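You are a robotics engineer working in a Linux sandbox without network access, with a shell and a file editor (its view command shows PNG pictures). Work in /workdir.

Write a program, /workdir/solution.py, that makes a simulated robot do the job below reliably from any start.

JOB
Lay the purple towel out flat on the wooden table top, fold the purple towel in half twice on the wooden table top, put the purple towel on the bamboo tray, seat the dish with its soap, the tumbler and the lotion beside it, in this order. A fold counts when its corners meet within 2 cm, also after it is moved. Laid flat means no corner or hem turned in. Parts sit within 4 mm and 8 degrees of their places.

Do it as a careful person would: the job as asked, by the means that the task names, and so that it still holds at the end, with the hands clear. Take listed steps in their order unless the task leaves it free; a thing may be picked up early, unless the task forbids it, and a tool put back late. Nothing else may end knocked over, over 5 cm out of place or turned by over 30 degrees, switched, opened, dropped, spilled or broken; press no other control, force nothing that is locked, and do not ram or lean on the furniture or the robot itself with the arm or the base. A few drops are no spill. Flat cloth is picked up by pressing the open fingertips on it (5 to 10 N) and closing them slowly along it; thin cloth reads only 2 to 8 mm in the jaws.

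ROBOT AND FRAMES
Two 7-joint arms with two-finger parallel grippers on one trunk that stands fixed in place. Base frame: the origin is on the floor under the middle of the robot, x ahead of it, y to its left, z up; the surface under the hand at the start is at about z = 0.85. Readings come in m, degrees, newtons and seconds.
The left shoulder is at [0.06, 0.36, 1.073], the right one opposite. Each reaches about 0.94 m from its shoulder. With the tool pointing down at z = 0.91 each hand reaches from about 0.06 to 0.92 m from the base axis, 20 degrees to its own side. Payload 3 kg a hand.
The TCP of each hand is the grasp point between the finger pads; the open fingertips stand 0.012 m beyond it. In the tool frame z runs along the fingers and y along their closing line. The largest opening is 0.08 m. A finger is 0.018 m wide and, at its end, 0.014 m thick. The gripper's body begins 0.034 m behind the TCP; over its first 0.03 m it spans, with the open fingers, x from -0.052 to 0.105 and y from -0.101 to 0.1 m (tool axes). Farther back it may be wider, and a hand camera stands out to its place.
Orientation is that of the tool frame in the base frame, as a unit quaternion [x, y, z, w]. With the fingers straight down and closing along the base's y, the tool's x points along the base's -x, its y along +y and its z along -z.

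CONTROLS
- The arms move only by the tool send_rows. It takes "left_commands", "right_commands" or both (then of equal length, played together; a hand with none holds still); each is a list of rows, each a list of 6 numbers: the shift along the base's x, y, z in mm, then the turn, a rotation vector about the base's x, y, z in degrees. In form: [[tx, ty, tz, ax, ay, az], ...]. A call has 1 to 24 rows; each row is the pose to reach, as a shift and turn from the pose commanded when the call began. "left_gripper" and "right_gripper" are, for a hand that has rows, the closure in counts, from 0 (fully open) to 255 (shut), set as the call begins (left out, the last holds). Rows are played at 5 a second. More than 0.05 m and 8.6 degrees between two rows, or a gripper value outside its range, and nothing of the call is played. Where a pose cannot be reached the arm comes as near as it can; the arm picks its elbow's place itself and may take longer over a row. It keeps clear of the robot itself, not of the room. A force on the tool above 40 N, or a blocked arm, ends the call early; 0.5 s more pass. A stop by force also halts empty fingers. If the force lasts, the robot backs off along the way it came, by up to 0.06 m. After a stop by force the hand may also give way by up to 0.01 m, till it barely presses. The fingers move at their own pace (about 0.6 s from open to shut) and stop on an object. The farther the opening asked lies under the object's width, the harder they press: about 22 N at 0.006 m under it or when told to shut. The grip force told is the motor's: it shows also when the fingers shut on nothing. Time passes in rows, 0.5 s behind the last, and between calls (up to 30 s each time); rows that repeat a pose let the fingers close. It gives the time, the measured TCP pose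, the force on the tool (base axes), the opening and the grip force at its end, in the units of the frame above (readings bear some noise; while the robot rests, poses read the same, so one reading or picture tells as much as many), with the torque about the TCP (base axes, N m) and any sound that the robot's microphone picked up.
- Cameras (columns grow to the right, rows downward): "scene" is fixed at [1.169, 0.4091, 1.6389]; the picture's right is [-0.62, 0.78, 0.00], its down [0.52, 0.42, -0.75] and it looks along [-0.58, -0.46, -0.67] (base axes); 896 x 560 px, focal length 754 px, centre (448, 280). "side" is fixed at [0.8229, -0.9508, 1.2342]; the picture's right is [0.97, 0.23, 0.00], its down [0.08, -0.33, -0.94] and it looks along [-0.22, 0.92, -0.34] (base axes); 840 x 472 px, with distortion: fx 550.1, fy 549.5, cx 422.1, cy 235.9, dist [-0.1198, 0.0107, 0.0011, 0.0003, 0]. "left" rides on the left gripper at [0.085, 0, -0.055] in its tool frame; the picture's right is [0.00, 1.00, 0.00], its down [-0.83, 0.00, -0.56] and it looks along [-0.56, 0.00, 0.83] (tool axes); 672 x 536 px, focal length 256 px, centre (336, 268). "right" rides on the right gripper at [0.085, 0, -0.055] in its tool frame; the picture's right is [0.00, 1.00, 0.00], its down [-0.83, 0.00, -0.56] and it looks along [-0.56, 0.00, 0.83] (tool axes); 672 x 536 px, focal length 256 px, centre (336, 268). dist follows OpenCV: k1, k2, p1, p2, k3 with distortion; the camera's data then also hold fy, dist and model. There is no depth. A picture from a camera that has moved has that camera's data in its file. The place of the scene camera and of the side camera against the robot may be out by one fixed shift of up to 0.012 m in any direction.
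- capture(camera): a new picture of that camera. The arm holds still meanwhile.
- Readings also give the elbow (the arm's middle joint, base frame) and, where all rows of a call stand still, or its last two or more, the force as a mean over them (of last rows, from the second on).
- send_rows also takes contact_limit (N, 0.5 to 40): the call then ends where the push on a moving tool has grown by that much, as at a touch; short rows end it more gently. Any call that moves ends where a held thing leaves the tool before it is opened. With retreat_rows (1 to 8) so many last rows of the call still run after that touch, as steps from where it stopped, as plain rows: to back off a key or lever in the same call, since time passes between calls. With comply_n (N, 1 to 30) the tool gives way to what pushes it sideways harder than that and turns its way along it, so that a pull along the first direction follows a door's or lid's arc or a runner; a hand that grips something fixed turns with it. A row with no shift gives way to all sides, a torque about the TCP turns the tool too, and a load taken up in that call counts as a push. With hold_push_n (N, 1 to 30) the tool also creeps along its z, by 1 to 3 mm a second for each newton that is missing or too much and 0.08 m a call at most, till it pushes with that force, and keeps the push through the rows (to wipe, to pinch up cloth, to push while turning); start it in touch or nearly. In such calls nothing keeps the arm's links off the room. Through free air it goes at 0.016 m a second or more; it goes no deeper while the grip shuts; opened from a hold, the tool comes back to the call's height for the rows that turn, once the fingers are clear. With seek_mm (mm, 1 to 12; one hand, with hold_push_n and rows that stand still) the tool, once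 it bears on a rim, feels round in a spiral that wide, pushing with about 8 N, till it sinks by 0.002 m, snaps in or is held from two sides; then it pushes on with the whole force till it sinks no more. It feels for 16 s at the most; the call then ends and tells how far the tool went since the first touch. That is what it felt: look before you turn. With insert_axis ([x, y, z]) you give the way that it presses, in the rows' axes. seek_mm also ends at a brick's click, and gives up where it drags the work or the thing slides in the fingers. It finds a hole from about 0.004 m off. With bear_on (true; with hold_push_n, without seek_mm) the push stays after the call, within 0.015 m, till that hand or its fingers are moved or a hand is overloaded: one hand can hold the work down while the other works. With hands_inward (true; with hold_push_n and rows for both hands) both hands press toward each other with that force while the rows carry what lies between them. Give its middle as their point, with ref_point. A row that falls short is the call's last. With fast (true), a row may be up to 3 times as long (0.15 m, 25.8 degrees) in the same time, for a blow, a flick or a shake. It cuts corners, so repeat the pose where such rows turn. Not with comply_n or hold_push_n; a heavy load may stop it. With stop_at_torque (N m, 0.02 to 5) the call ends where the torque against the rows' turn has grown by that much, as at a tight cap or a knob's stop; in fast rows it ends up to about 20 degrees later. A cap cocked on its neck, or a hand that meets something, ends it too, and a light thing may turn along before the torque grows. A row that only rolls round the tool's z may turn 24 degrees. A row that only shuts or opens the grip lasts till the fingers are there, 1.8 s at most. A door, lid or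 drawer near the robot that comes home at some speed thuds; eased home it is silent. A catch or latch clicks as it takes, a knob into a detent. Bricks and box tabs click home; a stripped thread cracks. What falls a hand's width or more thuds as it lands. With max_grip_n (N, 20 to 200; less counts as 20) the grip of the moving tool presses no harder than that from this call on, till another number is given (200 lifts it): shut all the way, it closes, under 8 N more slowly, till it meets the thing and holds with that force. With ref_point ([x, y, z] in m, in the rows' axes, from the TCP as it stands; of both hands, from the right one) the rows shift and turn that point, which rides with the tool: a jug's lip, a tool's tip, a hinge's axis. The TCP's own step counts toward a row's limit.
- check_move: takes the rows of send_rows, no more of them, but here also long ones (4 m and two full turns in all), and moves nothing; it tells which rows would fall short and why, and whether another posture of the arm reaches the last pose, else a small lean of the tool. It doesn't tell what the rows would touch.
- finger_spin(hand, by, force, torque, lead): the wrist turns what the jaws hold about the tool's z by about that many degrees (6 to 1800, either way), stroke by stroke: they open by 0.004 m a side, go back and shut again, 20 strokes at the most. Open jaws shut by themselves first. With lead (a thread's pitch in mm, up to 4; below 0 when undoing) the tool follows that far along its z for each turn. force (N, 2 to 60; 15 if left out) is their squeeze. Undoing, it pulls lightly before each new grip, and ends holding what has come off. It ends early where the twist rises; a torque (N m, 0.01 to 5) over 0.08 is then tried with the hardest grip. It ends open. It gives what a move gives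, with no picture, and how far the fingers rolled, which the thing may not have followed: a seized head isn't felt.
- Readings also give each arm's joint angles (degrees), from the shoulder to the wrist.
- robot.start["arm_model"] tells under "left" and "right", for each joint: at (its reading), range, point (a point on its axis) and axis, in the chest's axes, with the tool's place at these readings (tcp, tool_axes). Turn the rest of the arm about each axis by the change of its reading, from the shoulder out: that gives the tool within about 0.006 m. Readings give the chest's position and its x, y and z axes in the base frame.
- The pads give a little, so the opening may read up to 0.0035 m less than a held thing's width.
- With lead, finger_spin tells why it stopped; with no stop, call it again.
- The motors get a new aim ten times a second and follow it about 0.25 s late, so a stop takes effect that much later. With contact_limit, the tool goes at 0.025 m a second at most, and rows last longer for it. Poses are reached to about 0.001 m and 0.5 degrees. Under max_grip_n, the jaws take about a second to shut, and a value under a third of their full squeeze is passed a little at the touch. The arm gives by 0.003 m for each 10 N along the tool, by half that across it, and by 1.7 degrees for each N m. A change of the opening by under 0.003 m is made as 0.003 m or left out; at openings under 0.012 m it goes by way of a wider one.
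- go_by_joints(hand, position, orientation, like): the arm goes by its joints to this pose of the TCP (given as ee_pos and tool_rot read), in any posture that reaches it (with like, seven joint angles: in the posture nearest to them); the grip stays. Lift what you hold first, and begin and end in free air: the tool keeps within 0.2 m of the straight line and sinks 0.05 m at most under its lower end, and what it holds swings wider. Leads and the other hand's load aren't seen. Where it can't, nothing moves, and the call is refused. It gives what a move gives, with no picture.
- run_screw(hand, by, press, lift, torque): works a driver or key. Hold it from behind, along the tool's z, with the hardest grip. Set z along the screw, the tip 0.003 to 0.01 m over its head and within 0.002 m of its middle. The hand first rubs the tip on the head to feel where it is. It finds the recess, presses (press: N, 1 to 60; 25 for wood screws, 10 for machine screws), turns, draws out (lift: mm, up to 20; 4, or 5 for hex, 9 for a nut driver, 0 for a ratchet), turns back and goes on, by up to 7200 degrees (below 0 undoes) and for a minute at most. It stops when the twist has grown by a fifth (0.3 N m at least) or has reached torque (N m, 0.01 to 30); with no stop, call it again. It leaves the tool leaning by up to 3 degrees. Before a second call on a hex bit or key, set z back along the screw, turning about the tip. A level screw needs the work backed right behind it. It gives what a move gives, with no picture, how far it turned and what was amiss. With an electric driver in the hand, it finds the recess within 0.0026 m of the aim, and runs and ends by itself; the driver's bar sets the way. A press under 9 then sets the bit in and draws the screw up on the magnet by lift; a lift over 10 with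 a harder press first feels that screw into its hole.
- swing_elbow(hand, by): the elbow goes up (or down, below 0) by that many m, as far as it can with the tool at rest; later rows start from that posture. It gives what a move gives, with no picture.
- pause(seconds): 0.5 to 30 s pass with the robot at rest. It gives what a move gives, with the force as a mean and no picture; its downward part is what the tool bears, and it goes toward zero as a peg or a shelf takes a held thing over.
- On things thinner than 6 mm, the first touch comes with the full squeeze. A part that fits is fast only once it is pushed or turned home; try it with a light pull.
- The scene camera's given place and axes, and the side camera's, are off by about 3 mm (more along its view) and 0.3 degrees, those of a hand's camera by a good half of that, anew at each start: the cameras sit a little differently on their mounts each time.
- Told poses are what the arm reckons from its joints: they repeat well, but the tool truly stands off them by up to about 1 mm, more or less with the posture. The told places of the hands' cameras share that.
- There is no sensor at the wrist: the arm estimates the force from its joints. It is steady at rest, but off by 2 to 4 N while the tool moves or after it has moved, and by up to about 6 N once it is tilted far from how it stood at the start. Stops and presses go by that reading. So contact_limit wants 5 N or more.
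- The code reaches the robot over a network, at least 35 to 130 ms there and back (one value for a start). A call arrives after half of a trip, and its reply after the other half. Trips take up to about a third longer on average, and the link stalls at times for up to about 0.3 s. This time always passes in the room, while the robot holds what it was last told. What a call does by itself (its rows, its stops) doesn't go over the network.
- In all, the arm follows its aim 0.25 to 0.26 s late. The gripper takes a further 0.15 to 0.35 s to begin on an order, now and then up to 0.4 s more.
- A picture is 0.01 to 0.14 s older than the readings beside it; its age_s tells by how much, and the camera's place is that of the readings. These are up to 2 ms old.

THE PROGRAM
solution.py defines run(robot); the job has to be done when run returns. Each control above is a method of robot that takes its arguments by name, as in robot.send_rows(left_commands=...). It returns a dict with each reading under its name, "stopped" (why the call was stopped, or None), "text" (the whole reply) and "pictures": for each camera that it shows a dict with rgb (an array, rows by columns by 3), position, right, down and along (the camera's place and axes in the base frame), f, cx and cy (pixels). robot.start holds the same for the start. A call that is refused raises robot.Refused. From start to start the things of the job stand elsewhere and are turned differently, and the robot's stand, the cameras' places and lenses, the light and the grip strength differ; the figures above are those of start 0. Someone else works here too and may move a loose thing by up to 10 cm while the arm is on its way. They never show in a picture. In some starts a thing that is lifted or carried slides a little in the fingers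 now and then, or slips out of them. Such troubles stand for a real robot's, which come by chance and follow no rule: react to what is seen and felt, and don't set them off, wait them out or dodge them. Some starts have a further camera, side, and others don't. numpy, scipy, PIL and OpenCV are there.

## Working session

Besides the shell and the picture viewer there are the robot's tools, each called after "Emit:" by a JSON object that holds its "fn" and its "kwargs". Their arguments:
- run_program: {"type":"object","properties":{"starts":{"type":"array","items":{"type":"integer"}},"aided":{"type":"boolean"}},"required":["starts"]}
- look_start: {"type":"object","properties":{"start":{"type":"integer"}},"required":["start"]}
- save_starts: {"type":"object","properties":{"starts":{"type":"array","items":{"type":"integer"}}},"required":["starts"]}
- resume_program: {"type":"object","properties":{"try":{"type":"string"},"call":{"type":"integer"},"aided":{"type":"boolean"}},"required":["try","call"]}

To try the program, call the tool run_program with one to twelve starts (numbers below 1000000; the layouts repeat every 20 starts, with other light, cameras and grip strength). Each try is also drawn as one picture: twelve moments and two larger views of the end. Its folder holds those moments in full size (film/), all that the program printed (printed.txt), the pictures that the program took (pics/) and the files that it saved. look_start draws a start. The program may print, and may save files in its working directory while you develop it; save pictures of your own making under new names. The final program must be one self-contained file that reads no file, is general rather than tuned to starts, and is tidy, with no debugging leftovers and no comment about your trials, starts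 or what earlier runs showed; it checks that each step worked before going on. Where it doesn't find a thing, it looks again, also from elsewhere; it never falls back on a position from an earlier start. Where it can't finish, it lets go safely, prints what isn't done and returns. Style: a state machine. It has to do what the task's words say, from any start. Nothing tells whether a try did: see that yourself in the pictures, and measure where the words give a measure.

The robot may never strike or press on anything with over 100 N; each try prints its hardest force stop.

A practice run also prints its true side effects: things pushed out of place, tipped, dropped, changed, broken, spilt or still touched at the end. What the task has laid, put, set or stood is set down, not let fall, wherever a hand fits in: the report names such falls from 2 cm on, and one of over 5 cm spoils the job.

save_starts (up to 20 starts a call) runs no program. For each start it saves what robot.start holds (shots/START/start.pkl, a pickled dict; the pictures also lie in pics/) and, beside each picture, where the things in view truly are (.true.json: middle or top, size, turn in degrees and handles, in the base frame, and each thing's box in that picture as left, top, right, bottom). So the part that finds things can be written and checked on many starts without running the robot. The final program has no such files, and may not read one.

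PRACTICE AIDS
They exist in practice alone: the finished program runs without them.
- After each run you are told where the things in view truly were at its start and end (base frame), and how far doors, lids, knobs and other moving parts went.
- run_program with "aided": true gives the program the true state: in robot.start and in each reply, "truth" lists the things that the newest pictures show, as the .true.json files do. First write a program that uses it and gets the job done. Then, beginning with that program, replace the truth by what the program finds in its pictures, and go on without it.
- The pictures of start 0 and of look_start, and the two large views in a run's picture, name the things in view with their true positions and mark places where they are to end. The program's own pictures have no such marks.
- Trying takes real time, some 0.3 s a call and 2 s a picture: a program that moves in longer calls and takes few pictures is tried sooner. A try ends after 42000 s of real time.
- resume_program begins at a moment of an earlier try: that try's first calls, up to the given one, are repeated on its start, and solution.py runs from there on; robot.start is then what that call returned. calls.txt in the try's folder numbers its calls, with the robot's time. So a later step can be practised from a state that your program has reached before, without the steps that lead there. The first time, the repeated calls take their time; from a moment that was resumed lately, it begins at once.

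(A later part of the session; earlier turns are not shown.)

```bash
cd /workdir; ls; wc -l src/*.py dev/*; cat src/a_motion.py
```

```text
dev
pics
runs
shots
solution.py
src
start0
   173 src/a_motion.py
   100 src/b_view.py
   320 src/c_models.py
   104 src/d_towel.py
   111 src/e_plan.py
   498 src/f_job.py
   111 dev/base.py
     5 dev/crop.py
     4 dev/idmap.py
    12 dev/ids.py
    25 dev/kin.py
     4 dev/lg.sh
    15 dev/log.py
     8 dev/mk.sh
    22 dev/mont.py
    42 dev/o1.py
     9 dev/p1.py
    31 dev/p2.py
    96 dev/p3.py
    73 dev/p4.py
    69 dev/p5.py
    84 dev/p6.py
    18 dev/pics.py
   100 dev/q1.py
   120 dev/q2.py
    60 dev/q3.py
    36 dev/qflat.py
    83 dev/qlib.py
     8 dev/r.py
    18 dev/rect.py
    10 dev/summ.py
     3 dev/tab.sh
    22 dev/vt.py
  2394 total
import itertools
import math
from collections import Counter
from dataclasses import dataclass, replace

import cv2
import numpy as np
from scipy import ndimage
from scipy.spatial.transform import Rotation

TABLE_Z = 0.85
LEFT, RIGHT = "left", "right"
BOTH = (LEFT, RIGHT)
SHOULDER = {LEFT: np.array([0.06, 0.36]), RIGHT: np.array([0.06, -0.36])}
FULL_OPENING = 0.08
FINGERTIP = 0.012


class StepFailed(Exception):
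    """A step did not give the result that the next one needs."""


def vec(*values):
    return np.array(values, float)


def unit(v):
    return v / np.linalg.norm(v)


def heading(degrees):
    return vec(math.cos(math.radians(degrees)), math.sin(math.radians(degrees)))


def bearing(v):
    return math.degrees(math.atan2(v[1], v[0]))


def left_of(v):
    return vec(-v[1], v[0])


def wrap(degrees, period=360.0, around=0.0):
    return (degrees - around + period / 2) % period - period / 2 + around


# ---------------------------------------------------------------- motion

FINGERS_DOWN = Rotation.from_quat([0, 1, 0, 0])


@dataclass(frozen=True)
class Pose:
    """A tool pose: place, height over the table, turn about the vertical, lean of the fingers.

    At yaw 0 the jaws close along y and the camera is on the robot's side.
    The lean is a horizontal vector, in degrees, toward which the fingers point.
    """
    xy: np.ndarray
    height: float
    yaw: float = 0.0
    lean: np.ndarray = (0.0, 0.0)

    @property
    def point(self):
        return vec(*self.xy, TABLE_Z + self.height)

    @property
    def rotation(self):
        tip = Rotation.from_rotvec([self.lean[1], -self.lean[0], 0], degrees=True)
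        return tip * Rotation.from_euler("z", self.yaw, degrees=True) * FINGERS_DOWN

    @staticmethod
    def measured(point, quaternion, near_yaw):
        rotation = Rotation.from_quat(quaternion)
        fingers = rotation.apply([0, 0, 1])
        spread = math.hypot(fingers[0], fingers[1])
        lean = fingers[:2] / max(spread, 1e-9) * math.degrees(math.atan2(spread, -fingers[2]))
        upright = Rotation.from_rotvec([-lean[1], lean[0], 0], degrees=True) * rotation
        yaw = wrap(bearing(upright.apply([-1, 0, 0])), around=near_yaw)
        return Pose(vec(*point[:2]), point[2] - TABLE_Z, yaw, lean)

    def at(self, height):
        return replace(self, height=height)

    def moved(self, by=(0.0, 0.0), up=0.0):
        return replace(self, xy=self.xy + np.asarray(by), height=self.height + up)

    def toward(self, other, share):
        def mix(a, b):
            return np.asarray(a) + (np.asarray(b) - np.asarray(a)) * share
        return Pose(mix(self.xy, other.xy), float(mix(self.height, other.height)),
                    float(mix(self.yaw, other.yaw)), mix(self.lean, other.lean))

    def rows_to(self, other, step):
        turn = abs(other.yaw - self.yaw) + np.linalg.norm(np.subtract(other.lean, self.lean))
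        return max(1, math.ceil(np.linalg.norm(other.point - self.point) / step), math.ceil(turn / 8.0))


def stretch(hand, xy):
    return float(np.linalg.norm(xy - SHOULDER[hand]))


def lean_needed(hand, xy, height):
    """How far the fingers must lean away from the shoulder to get there."""
    distance = stretch(hand, xy) + np.interp(height, [0.1, 0.2, 0.3, 0.4], [0, 0.02, 0.05, 0.1])
    return float(np.interp(distance, [0.79, 0.84, 0.88, 0.905], [0, 15, 30, 45]))


def within_reach(hand, pose):
    """The pose, leaning outward if it is too far for upright fingers."""
    outward = unit(pose.xy - SHOULDER[hand])
    needed = lean_needed(hand, pose.xy, pose.height)
    missing = max(0.0, needed - np.dot(pose.lean, outward)) if needed else 0.0
    return replace(pose, lean=np.asarray(pose.lean) + outward * missing)


class Arms:
    """Moves both hands through absolute poses and keeps the latest readings."""

    def __init__(self, robot):
        self.robot = robot
        self.pose = {hand: Pose(vec(0, 0), 0) for hand in BOTH}
        self.note(robot.start)

    def note(self, reply):
        self.reply = reply
        for hand in BOTH:
            self.pose[hand] = Pose.measured(
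                reply[hand + "_ee_pos"], reply[hand + "_tool_rot"], self.pose[hand].yaw)

    def opening(self, hand):
        return self.reply[hand + "_opening"]

    def send(self, rows, jaws=None, **options):
        """One call; True if all of it was played."""
        for hand, poses in rows.items():
            now = self.pose[hand]
            options[hand + "_commands"] = [
                [*((pose.point - now.point) * 1000).tolist(),
                 *(pose.rotation * now.rotation.inv()).as_rotvec(degrees=True).tolist()]
                for pose in poses]
            if jaws is not None:
                options[hand + "_gripper"] = round(255 * (1 - min(jaws, FULL_OPENING) / FULL_OPENING))
        self.note(self.robot.send_rows(**options))
        return not self.reply["stopped"] and "out of reach" not in self.reply["text"]

    def try_move(self, *stations, step=0.045, dwell=0, **options):
        """Goes through the stations, each a dict of hand and pose; False if cut short."""
        rows = {hand: [self.pose[hand]] for hand in stations[0]}
        for station in stations:
            count = max(rows[hand][-1].rows_to(pose, step) for hand, pose in station.items())
            for hand, pose in station.items():
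                start = rows[hand][-1]
                rows[hand] += [start.toward(pose, (k + 1) / count) for k in range(count)]
        rows = {hand: poses[1:] + poses[-1:] * dwell for hand, poses in rows.items()}
        total = len(next(iter(rows.values())))
        size = math.ceil(total / math.ceil(total / 24))
        for first in range(0, total, size):
            if not self.send({hand: poses[first:first + size] for hand, poses in rows.items()}, **options):
                return False
            options.pop("jaws", None)
        return True

    def move(self, *stations, **options):
        if not self.try_move(*stations, **options):
            raise StepFailed(self.reply["stopped"] or "a pose was out of reach")

    def stay(self, hands, rows=1, **options):
        return self.send({hand: [self.pose[hand]] * rows for hand in hands}, **options)

    def raised(self, hands, up, by=(0.0, 0.0)):
        return {hand: self.pose[hand].moved(by, up) for hand in hands}
```

```bash
cd /workdir; cat src/f_job.py
```

```text
# ---------------------------------------------------------------- the job

SIDE = {LEFT: 1, RIGHT: -1}
ONE_LAYER = (0.002, 0.0065)


def facing(y, x, half_gap, height, tip=0.0):
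    """Both hands side by side, cameras outward, jaws closing along x; tip leans them toward each other."""
    return reachable({hand: Pose(vec(x, y + side * half_gap), height, -90 * side, vec(0, -side * tip))
                      for hand, side in SIDE.items()})


def across(left_xy, right_xy, ahead, height, tip=0.0):
    """Both hands side by side on the cloth, jaws closing along the given direction."""
    places = {LEFT: left_xy, RIGHT: right_xy}
    return reachable({hand: Pose(places[hand], height, bearing(ahead) - 90 * side, -side * tip * left_of(ahead))
                      for hand, side in SIDE.items()})


def reachable(poses):
    return {hand: within_reach(hand, pose) for hand, pose in poses.items()}


def at_height(poses, height):
    return reachable({hand: pose.at(height) for hand, pose in poses.items()})


class Job:
    """Each state is a method that checks its own result and returns the next state."""
    TRIES = 4

    def __init__(self, robot):
        self.robot = robot
        self.arms = Arms(robot)
        self.mount = {hand: np.zeros(6) for hand in BOTH}
        self.edge = self.tray = self.towel = None
        self.places = {}
        self.failed_grasps = []
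        self.todo = ["lay the towel flat", "fold it once", "fold it twice", "put it on the tray",
                     *("seat the " + item.name for item in GOODS)]

    def run(self):
        state, visits = self.survey, Counter()
        while state:
            visits[state.__name__] += 1
            if visits[state.__name__] > self.TRIES:
                break
            try:
                state = state()
            except (StepFailed, self.robot.Refused) as trouble:
                print(f"{state.__name__}: {trouble}")
                self.let_go()
        self.let_go()
        print("Not done: " + ", ".join(self.todo) if self.todo else "Done.")

    def done(self, step):
        if step in self.todo:
            self.todo.remove(step)

    def let_go(self):
        """Sets down whatever is held, opens the jaws and lifts both hands clear."""
        arms = self.arms
        try:
            holding = [hand for hand in BOTH if arms.reply[hand + "_grasp_force"] > 5 and arms.opening(hand) > 0.0015]
            if holding:
                lower = {hand: replace(arms.pose[hand], xy=np.maximum(arms.pose[hand].xy, [self.edge + 0.1, -1]))
                         for hand in holding}
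                arms.try_move(lower)
                arms.try_move(at_height(lower, 0.025), contact_limit=6)
                arms.stay(holding, 2, jaws=max(arms.opening(hand) for hand in holding) + 0.012)
            arms.try_move(reachable({hand: pose.at(max(pose.height, 0.17)) for hand, pose in arms.pose.items()}))
            arms.stay(BOTH, jaws=FULL_OPENING)
        except self.robot.Refused as trouble:
            print(f"could not clear the hands: {trouble}")

    def look(self, hand):
        picture = self.robot.capture(camera=hand)["pictures"][hand]
        return View(picture, self.arms.pose[hand], self.arms.opening(hand), self.mount[hand])

    # ------------------------------------------------------------ finding the way about

    def survey(self):
        """Finds the tray and the table's edge, and with them how the right camera sits on its hand."""
        for x, y in ((0.5, -0.27), (0.6, -0.2), (0.44, -0.4)):
            self.arms.move({RIGHT: Pose(vec(x, y), 0.32), LEFT: Pose(vec(x, y + 0.58), 0.32)}, jaws=FULL_OPENING)
            views = [self.look(RIGHT)]
            self.edge = table_edge(views[0])
            if self.find_tray(views[0]) and self.edge:
                break
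        else:
            raise StepFailed("the tray or the table's edge is not in view")
        self.towel = towel_outline([self.look(LEFT)], self.table_grid(0.003), 0.015)
        for pose in (Pose(vec(self.edge + 0.1, self.tray.xy[1]), 0.22), Pose(self.tray.xy - [0.06, 0.03], 0.17, 90)):
            self.arms.move(reachable({RIGHT: pose}))
            views.append(self.look(RIGHT))
        self.tray, met, mount = fit(TRAY, self.tray, views, on_level(), (6, 4, 3, 2), [0.002] * 3 + [0.003] * 3)
        if met < 0.6:
            raise StepFailed("the views of the tray disagree")
        self.mount[RIGHT] = mount
        self.edge = table_edge(views[1]) or self.edge
        return self.bring_towel

    def table_grid(self, cell):
        return Grid(vec(self.edge - 0.06, -0.6), vec(self.edge + 0.5, 0.8), cell)

    def find_tray(self, view):
        """Follows the tray from where it was, or searches for it; True if it was seen."""
        def guesses():
            if self.tray:
                yield self.tray
            yield TRAY.search(view, Grid(vec(0.3, -0.75), vec(1.1, 0.25), 0.002))

        for guess in guesses():
            place, met, _ = fit(TRAY, guess, [view], on_level(), (5, 3, 2))
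            if met > 0.45:
                self.tray = place
                return True
        return False

    @property
    def lane(self):
        """The y along which the towel is spread: beside the tray and within reach of both hands."""
        return float(np.clip(0.0, self.tray.xy[1] + 0.35, self.tray.xy[1] + 0.38))

    def see_towel(self, poses, height):
        """The towel's outline from these poses; from higher up if it isn't wholly in view."""
        for up in (0.0, 0.08, 0.16):
            self.arms.move(reachable({hand: pose.moved(up=up) for hand, pose in poses.items()}), jaws=FULL_OPENING)
            views = [self.look(hand) for hand in poses]
            rough = towel_outline(views, self.table_grid(0.003), height)
            if rough:
                self.towel = towel_outline(views, Grid(rough.centre - 0.28, rough.centre + 0.28, 0.001), height) or rough
                if self.towel.whole:
                    return views
        raise StepFailed("the towel is not wholly in view")

    # ------------------------------------------------------------ handling cloth

    def half_gap(self):
        return np.linalg.norm(self.arms.pose[LEFT].xy - self.arms.pose[RIGHT].xy) / 2

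    def hover(self, grips, jaws, height):
        """Brings the hands over their grips and makes sure that the towel is still where it was."""
        self.arms.move(at_height(grips, grips[next(iter(grips))].height + 0.075), jaws=jaws)
        views = [self.look(hand) for hand in grips]
        if not self.towel.still_there(views, height):
            raise StepFailed("the towel has been moved")

    def pinch(self, grips, jaws, force):
        """Presses the open fingertips on the cloth and shuts them along it. Grips give the cloth's top."""
        arms = self.arms
        arms.move({hand: pose.moved(up=FINGERTIP + 0.02) for hand, pose in grips.items()},
                  {hand: pose.moved(up=FINGERTIP) for hand, pose in grips.items()}, jaws=jaws)
        arms.stay(grips, 4, hold_push_n=force)
        arms.stay(grips, 3, hold_push_n=force, jaws=0)
        arms.try_move(arms.raised(grips, 0.004), jaws=0)

    def unpinch(self, hands, jaws):
        self.arms.stay(hands, 3, hold_push_n=4, jaws=jaws)
        self.arms.move(self.arms.raised(hands, 0.04))

    def release(self, hands, jaws, away):
        self.arms.stay(hands, jaws=jaws)
        self.arms.move(reachable(self.arms.raised(hands, 0.06, away)))

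    def press_and_slide(self, hand, start, way, jaws=FULL_OPENING):
        """Moves folded cloth over the table under the fingertips. Start gives the cloth's top."""
        arms = self.arms
        arms.move({hand: start.moved(up=0.05)}, {hand: start.moved(up=FINGERTIP + 0.003)}, jaws=jaws)
        arms.stay([hand], 4, hold_push_n=5)
        arms.try_move(*(reachable({hand: pose.at(arms.pose[hand].height)}) for pose in way), step=0.016, hold_push_n=5)
        arms.move(reachable(arms.raised([hand], 0.06)))

    # ------------------------------------------------------------ the towel

    def see_bundle(self):
        """The free hem on top of the bundle, from its right corner to its left."""
        middle = self.towel.centre if self.towel else vec(self.edge + 0.15, self.lane + 0.2)
        self.arms.move({RIGHT: Pose(vec(self.edge + 0.11, min(self.lane, middle[1]) - 0.22), 0.18, 90)})
        for _ in range(2):
            view, = self.see_towel({LEFT: Pose(middle + [0.04, 0], 0.17)}, 0.02)
            if np.linalg.norm(self.towel.centre - middle) < 0.04:
                break
            middle = self.towel.centre
        return top_hem(view, self.towel, 0.024)

    def bring_towel(self):
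        """Slides the bundle within reach of both hands."""
        hem = self.see_bundle()
        if hem is not None and (stretch(RIGHT, hem[0]) > 0.77 or stretch(LEFT, hem[-1]) > 0.77):
            ahead = -left_of(unit(hem[-1] - hem[0]))
            start = Pose((hem[0] + hem[-1]) / 2 - 0.025 * ahead, 0.022, bearing(ahead))
            self.press_and_slide(LEFT, start, [Pose(vec(self.edge + 0.12, self.lane + 0.05), 0)], 0.04)
            self.towel = replace(self.towel, border=self.towel.border - start.xy + self.arms.pose[LEFT].xy)
            hem = self.see_bundle()
        self.hem = hem
        return self.spread_towel

    def spread_towel(self):
        """Takes the far hem by its corners, lets the towel hang and draws it over the table's edge."""
        arms, edge, y = self.arms, self.edge, self.lane
        hem, self.hem = self.hem, None
        if hem is None:
            self.see_flat()
            right, left = self.towel.corners[1:3]
            top, jaws, inset = 0.005, 0.04, vec(0.028, 0.028)
        else:
            right, left = hem[0], hem[-1]
            top, jaws, inset = 0.016, 0.03, vec(0.023, 0.029)
        along = unit(left - right)
        ahead = -left_of(along)
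        grips = across(left - 0.024 * along - inset[1] * ahead, right + 0.022 * along - inset[0] * ahead, ahead, top)
        self.hover(grips, jaws, top)
        for _ in range(3):
            self.pinch(grips, jaws, 5 if hem is not None else 8)
            thickness = [arms.opening(hand) for hand in BOTH]
            if ONE_LAYER[0] < min(thickness) and max(thickness) < ONE_LAYER[1]:
                break
            self.unpinch(BOTH, jaws)
            jaws += -0.003 if max(thickness) > ONE_LAYER[1] else 0.004
        else:
            raise StepFailed("the hem's corners could not be pinched alone")
        gap = self.half_gap()
        arms.move(reachable(arms.raised(BOTH, 0.14)), facing(y, edge + 0.06, gap, 0.37), facing(y, edge - 0.04, gap, 0.37), step=0.035)
        arms.move(facing(y, edge - 0.04, gap, 0.31), step=0.03, dwell=1)
        end = facing(y, edge + 0.35, gap, 0.022)
        roll = math.radians(max(abs(pose.lean[0]) for pose in end.values()))
        low = max(0.022, 0.016 + 0.102 * math.sin(roll) - 0.034 * math.cos(roll))
        arms.try_move(facing(y, edge + 0.06, gap, 0.28), at_height(end, low), step=0.03)
        self.release(BOTH, 0.035, (-0.02, 0))
        if not self.see_flat():
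            raise StepFailed("the towel does not lie flat")
        self.done("lay the towel flat")
        return self.fold_once

    def see_flat(self):
        """True if the towel shows its full size, and the same corners from both sides."""
        views = self.see_towel(facing(self.lane, self.edge + 0.18, 0.1, 0.19), 0.005)
        corners = self.towel.corners
        sides = np.linalg.norm(corners - np.roll(corners, -1, 0), axis=1)
        full = self.towel.area > 0.91 * TOWEL_LENGTH * TOWEL_WIDTH and np.all(
            sides > vec(TOWEL_LENGTH, TOWEL_WIDTH, TOWEL_LENGTH, TOWEL_WIDTH) - 0.025)
        return full and corners[:, 0].min() > self.edge and not self.towel.stands_up(views, 0.005)

    def fold_once(self):
        """Pinches the middle line, lets both halves hang and draws them over the table's edge."""
        arms, edge, y = self.arms, self.edge, self.lane
        corners = self.towel.corners
        right, left = corners[:2].mean(axis=0), corners[2:].mean(axis=0)
        along = unit(left - right)
        grips = across(left - 0.023 * along, right + 0.023 * along, -left_of(along), 0.004)
        self.hover(grips, 0.045, 0.005)
        self.pinch(grips, 0.045, 8)
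        if min(arms.opening(hand) for hand in BOTH) < ONE_LAYER[0]:
            self.unpinch(BOTH, 0.045)
            self.see_flat()
            raise StepFailed("the middle line was not caught")
        gap, hang = self.half_gap(), 0.16
        arms.move(reachable(arms.raised(BOTH, 0.12)), facing(y, edge + 0.13, gap, 0.21), facing(y, edge - 0.04, gap, 0.21), step=0.035)
        arms.move(facing(y, edge - 0.04, gap, hang), step=0.025, dwell=1)
        arms.move(facing(y, edge + 0.065, gap, hang - 0.005), facing(y, edge + 0.065 + hang, gap, 0.022), step=0.02)
        self.release(BOTH, 0.06, (0.01, 0))
        self.see_towel(facing(y, edge + 0.135, 0.1, 0.16), 0.01)
        if np.any(abs(self.towel.size - [TOWEL_LENGTH / 2, TOWEL_WIDTH]) > 0.025):
            print("the first fold is not even")
        self.done("fold it once")
        return self.turn_strip

    @property
    def near_lane(self):
        return self.tray.xy[1] + 0.305

    def turn_strip(self):
        """Turns the strip so that its ends point ahead and its open side faces the tray."""
        edge, y = self.edge, self.near_lane
        towel = self.towel
        start = Pose(towel.centre, 0.009, bearing(towel.ahead) - 180)
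        self.arms.move({LEFT: start.at(0.08), RIGHT: Pose(vec(edge + 0.11, self.lane - 0.33), 0.18, 90)})
        pivot = vec(edge + 0.195, y + 0.07)
        self.press_and_slide(LEFT, start, [Pose(pivot, 0, -155), Pose(pivot, 0, -115), Pose(vec(edge + 0.175, y), 0, -88)])
        self.see_towel(facing(y, edge + 0.175, 0.085, 0.15), 0.01)
        if np.any(abs(self.towel.size - [TOWEL_WIDTH, TOWEL_LENGTH / 2]) > 0.035):
            raise StepFailed("the strip did not turn")
        return self.fold_twice

    def fold_twice(self):
        arms, edge, y = self.arms, self.edge, self.near_lane
        tip, jaws = 8, 0.06
        for _ in range(3):
            corners = self.towel.corners
            ahead = unit(corners[1] + corners[2] - corners[0] - corners[3])
            middle = corners[:2].mean(axis=0) + 0.002 * ahead
            grips = across(middle + 0.146 * left_of(ahead), middle + 0.022 * left_of(ahead), ahead, 0.009, tip)
            self.hover(grips, jaws, 0.01)
            self.pinch(grips, jaws, 9)
            if min(arms.opening(hand) for hand in BOTH) > ONE_LAYER[1]:
                break
            self.unpinch(BOTH, jaws)
            self.see_towel(facing(y, edge + 0.175, 0.085, 0.15), 0.01)
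            jaws += 0.005
        else:
            raise StepFailed("both layers could not be pinched")
        gap = self.half_gap()
        arms.move(reachable(arms.raised(BOTH, 0.1)), facing(y, edge + 0.15, gap, 0.18, tip), facing(y, edge - 0.05, gap, 0.18, tip), step=0.03)
        arms.move(facing(y, edge - 0.05, gap, 0.105, tip), step=0.02, dwell=1)
        arms.move(facing(y, edge + 0.06, gap, 0.095, tip), facing(y, edge + 0.15, gap, 0.045, tip), facing(y, edge + 0.2, gap, 0.032, tip), step=0.02)
        self.release(BOTH, 0.075, (0.01, 0))
        self.see_towel(facing(y, edge + 0.13, 0.085, 0.15), 0.015)
        self.done("fold it twice")
        return self.swing_packet

    def swing_packet(self):
        """Turns the packet so that its fold points at the tray."""
        edge, y = self.edge, self.near_lane
        towel = self.towel
        start = Pose(towel.centre, 0.021, bearing(towel.ahead) + 90)
        self.arms.move({LEFT: Pose(vec(edge + 0.16, y + 0.28), 0.17, -90), RIGHT: start.at(0.08)})
        self.press_and_slide(RIGHT, start, [Pose(vec(edge + 0.16, y + 0.01), 0, 55), Pose(vec(edge + 0.2, y - 0.025), 0, 18)])
        return self.carry_towel

    def carry_towel(self):
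        """Pinches all layers near the fold and draws the packet over the tray's wall."""
        arms = self.arms
        self.see_towel({RIGHT: Pose(vec(self.edge + 0.22, self.near_lane - 0.04), 0.15, 20)}, 0.015)
        towel = self.towel
        onward = -left_of(towel.ahead)
        grip = {RIGHT: Pose(towel.centre + 0.02 * onward, 0.022, bearing(towel.ahead))}
        self.hover(grip, FULL_OPENING, 0.015)
        self.pinch(reachable(grip), FULL_OPENING, 10)
        if arms.opening(RIGHT) < 0.012:
            self.unpinch([RIGHT], FULL_OPENING)
            raise StepFailed("not all layers were caught")

        def over_bay(x, y, height, yaw):
            return reachable({RIGHT: Pose(self.tray.of([*(Tray.BAY + [x, y]), 0])[:2], height, self.tray.yaw + yaw)})

        arms.move(reachable({RIGHT: grip[RIGHT].moved(0.03 * onward).at(0.065)}), over_bay(-0.035, 0.11, 0.07, 12),
                  over_bay(-0.012, 0.05, 0.065, 4), over_bay(0, -0.02, 0.052, 0), over_bay(0, -0.02, 0.04, 0), step=0.015)
        self.release([RIGHT], FULL_OPENING, (0, 0))
        view, = self.see_towel({RIGHT: over_bay(0, 0, 0.17, 0)[RIGHT]}, 0.02)
        self.find_tray(view)
        inside = abs(self.tray.turn.inv().apply(lift(self.towel.border, 0) - self.tray.origin)[:, :2] - Tray.BAY)
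        if np.any(inside > Tray.BAY_SIZE / 2 + 0.01):
            print("the towel is not wholly in the bay")
        self.done("put it on the tray")
        return self.seat_dish

    # ------------------------------------------------------------ the goods

    def seat_dish(self):
        self.seat(DISH)
        return self.seat_soap

    def seat_soap(self):
        self.seat(SOAP)
        return self.seat_tumbler

    def seat_tumbler(self):
        self.seat(TUMBLER)
        return self.seat_lotion

    def seat_lotion(self):
        self.seat(LOTION)
        return None

    def seat_of(self, item):
        if item is SOAP:
            dish = self.places.get(DISH)
            xy = dish.xy if dish and self.is_seated(DISH, dish) else self.seat_of(DISH).xy
            return Place.upright(xy, Tray.FLOOR + 0.009, self.tray.yaw)
        spot = {DISH: Tray.DISH_SEAT, TUMBLER: Tray.TUMBLER_SEAT, LOTION: Tray.LOTION_SEAT}[item]
        return Place.upright(self.tray.of([*spot, 0])[:2], Tray.FLOOR, self.tray.yaw)

    def is_seated(self, item, place):
        seat = self.seat_of(item)
        square = item.is_round or abs(wrap(place.yaw - seat.yaw, 180)) < 6
        return np.linalg.norm(place.xy - seat.xy) < 0.004 and abs(place.height - seat.height) < 0.004 and square

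    def blocks(self, but=()):
        return tray_blocks(self.tray) + [Block.around(item, place) for item, place in self.places.items() if item not in but]

    def go_over(self, pose, height, **options):
        """Takes the right hand there without going below that height."""
        now = self.arms.pose[RIGHT]
        stations = [now.at(height)] * (now.height < height - 0.005) + [pose.at(height)] * (pose.height < height - 0.005) + [pose]
        self.arms.move(*({RIGHT: station} for station in stations), **options)

    def see_goods(self, wanted):
        """Looks over both trays, from other places too if the wanted item isn't seen."""
        grid = Grid(vec(self.edge, self.tray.xy[1] - 0.35), vec(self.edge + 0.42, self.tray.xy[1] + 0.3), 0.003)
        yaw = 0
        for x, y, height in ((0.13, -0.06, 0.22), (0.09, 0.03, 0.3), (0.22, -0.16, 0.26)):
            pose = within_reach(RIGHT, Pose(vec(self.edge + x, self.tray.xy[1] + y), height, yaw))
            self.go_over(pose, 0.13, jaws=FULL_OPENING)
            view = self.look(RIGHT)
            self.find_tray(view)
            for item in GOODS:
                place = locate(item, view, grid)
                if place:
                    self.places[item] = place
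                elif item is wanted:
                    self.places.pop(item, None)
            if wanted in self.places:
                return view
        raise StepFailed(f"the {wanted.name} is not to be seen standing")

    def seat(self, item):
        overview = self.see_goods(item)
        if not self.is_seated(item, self.places[item]):
            under = (item, DISH) if item is SOAP else (item,)
            grasp = plan_grasp(item, self.places[item], self.seat_of(item), self.blocks(under), self.failed_grasps)
            held = self.take(grasp, overview)
            self.put(grasp, held, under)
            self.check_seat(item)
        self.done("seat the " + item.name)

    def take(self, grasp, overview):
        """Grips the item; gives its place in the tool's axes."""
        arms, item = self.arms, grasp.item
        place = self.places[item]
        pose = grasp.pose(place, grasp.pick_yaw)
        over = max(place.height + item.size[2] + 0.03, pose.height + 0.045)
        self.go_over(pose.at(over), 0.12, jaws=grasp.width + 0.02)
        view = self.look(RIGHT)
        place, met, _ = fit(item, place, [view], on_level(0.005, 1e-5 if item.is_round else 0.1, 0.002), (5, 3, 2))
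        if met < 0.5 or item.likeness(view, place.origin[None], place.yaw)[0] < 0.1:
            raise StepFailed(f"the {item.name} is no longer there")
        place = fit(item, place, [view, overview], on_level(0.003, 1e-5 if item.is_round else 0.05, 0.002), (3, 2))[0]
        pose = grasp.pose(place, grasp.pick_yaw)
        arms.move({RIGHT: pose.at(place.height + item.size[2] + 0.02)}, jaws=grasp.width + APPROACH_GAP + 0.003)
        arms.try_move({RIGHT: pose}, step=0.02, contact_limit=8)
        if arms.pose[RIGHT].height > pose.height + 0.003:
            self.failed_grasps.append(grasp)
            raise StepFailed(f"the hand met something over the {item.name}")
        arms.stay([RIGHT], 2, jaws=0)
        if abs(arms.opening(RIGHT) - grasp.width + 0.001) > 0.004:
            raise StepFailed(f"the jaws did not close on the {item.name}")
        pose = arms.pose[RIGHT]
        turn = Place.upright(place.xy, 0, pose.yaw).turn if item.is_round else place.turn
        foot = pose.rotation.inv().apply(place.origin - pose.point) * [1, 0, 1]
        del self.places[item]
        return Place(foot, pose.rotation.inv() * turn)

    def holding(self, held):
        pose = self.arms.pose[RIGHT]
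        return Place(in_hand(pose, held.origin), pose.rotation * held.turn)

    def pose_for(self, held, foot, yaw):
        """The tool's pose that holds the item upright with its foot at this point."""
        upright = Rotation.from_euler("z", yaw, degrees=True) * held.turn.inv()
        return Pose.measured(foot - upright.apply(held.origin), upright.as_quat(), self.arms.pose[RIGHT].yaw)

    def put(self, grasp, held, under):
        arms, item = self.arms, grasp.item
        rim = {DISH: 0.006, SOAP: 0.009, TUMBLER: 0.008, LOTION: 0.014}[item]
        seat = self.seat_of(item)
        start, end = arms.pose[RIGHT], grasp.pose(seat, grasp.seat_yaw).moved(up=rim + 0.008)
        load = np.vstack([hand_points(grasp.width), held.of(np.vstack(item.parts))])
        self.go_over(end, passing_height(start.moved(up=0.02), end, load, self.blocks()), step=0.03)
        for attempt in range(4):
            if abs(arms.opening(RIGHT) - grasp.width) > 0.006:
                raise StepFailed(f"the {item.name} slipped out")
            view = self.look(RIGHT)
            self.tray = fit(TRAY, self.tray, [view], on_level(0.003, 0.01), (4, 3, 2))[0]
            seat, expected = self.seat_of(item), self.holding(held)
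            seen, met = held_place(item, view, expected)
            if met > 0.55 and (np.linalg.norm(seen.origin - expected.origin) > 0.003 or attempt):
                pose = arms.pose[RIGHT]
                held = Place(pose.rotation.inv().apply(seen.origin - pose.point) * [1, 0, 1], pose.rotation.inv() * seen.turn)
            yaw = self.holding(held).yaw if item.is_round else wrap(seat.yaw, 180, self.holding(held).yaw)
            goal = self.pose_for(held, seat.origin, yaw)
            arms.move({RIGHT: goal.moved(up=rim + 0.003)}, dwell=1)
            arms.try_move({RIGHT: goal.moved(up=-0.004)}, step=0.004, contact_limit=5)
            if arms.pose[RIGHT].height > goal.height + 0.003 and item in (DISH, TUMBLER) and attempt:
                arms.stay([RIGHT], 3, hold_push_n=8, seek_mm=4, insert_axis=[0, 0, -1])
            if arms.pose[RIGHT].height < goal.height + 0.003:
                break
            arms.move({RIGHT: goal.moved(up=rim + 0.008)})
        arms.stay([RIGHT], jaws=grasp.width + RELEASE_GAP)
        arms.move(arms.raised([RIGHT], 0.03), {RIGHT: within_reach(RIGHT, arms.pose[RIGHT].at(0.125))}, step=0.03)

    def check_seat(self, item):
        seat = self.seat_of(item)
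        yaw = self.arms.pose[RIGHT].yaw
        self.arms.move(reachable({RIGHT: Pose(seat.xy + 0.04 * heading(yaw), 0.135, yaw)}), jaws=FULL_OPENING)
        view = self.look(RIGHT)
        self.find_tray(view)
        seat = self.seat_of(item)
        place, met, _ = fit(item, seat, [view], on_level(0.004, 1e-5 if item.is_round else 0.1, 0.0005), (4, 3, 2))
        if met < 0.45 or not self.is_seated(item, place):
            raise StepFailed(f"the {item.name} does not sit in its place")
        self.places[item] = place


def run(robot):
    Job(robot).run()
```

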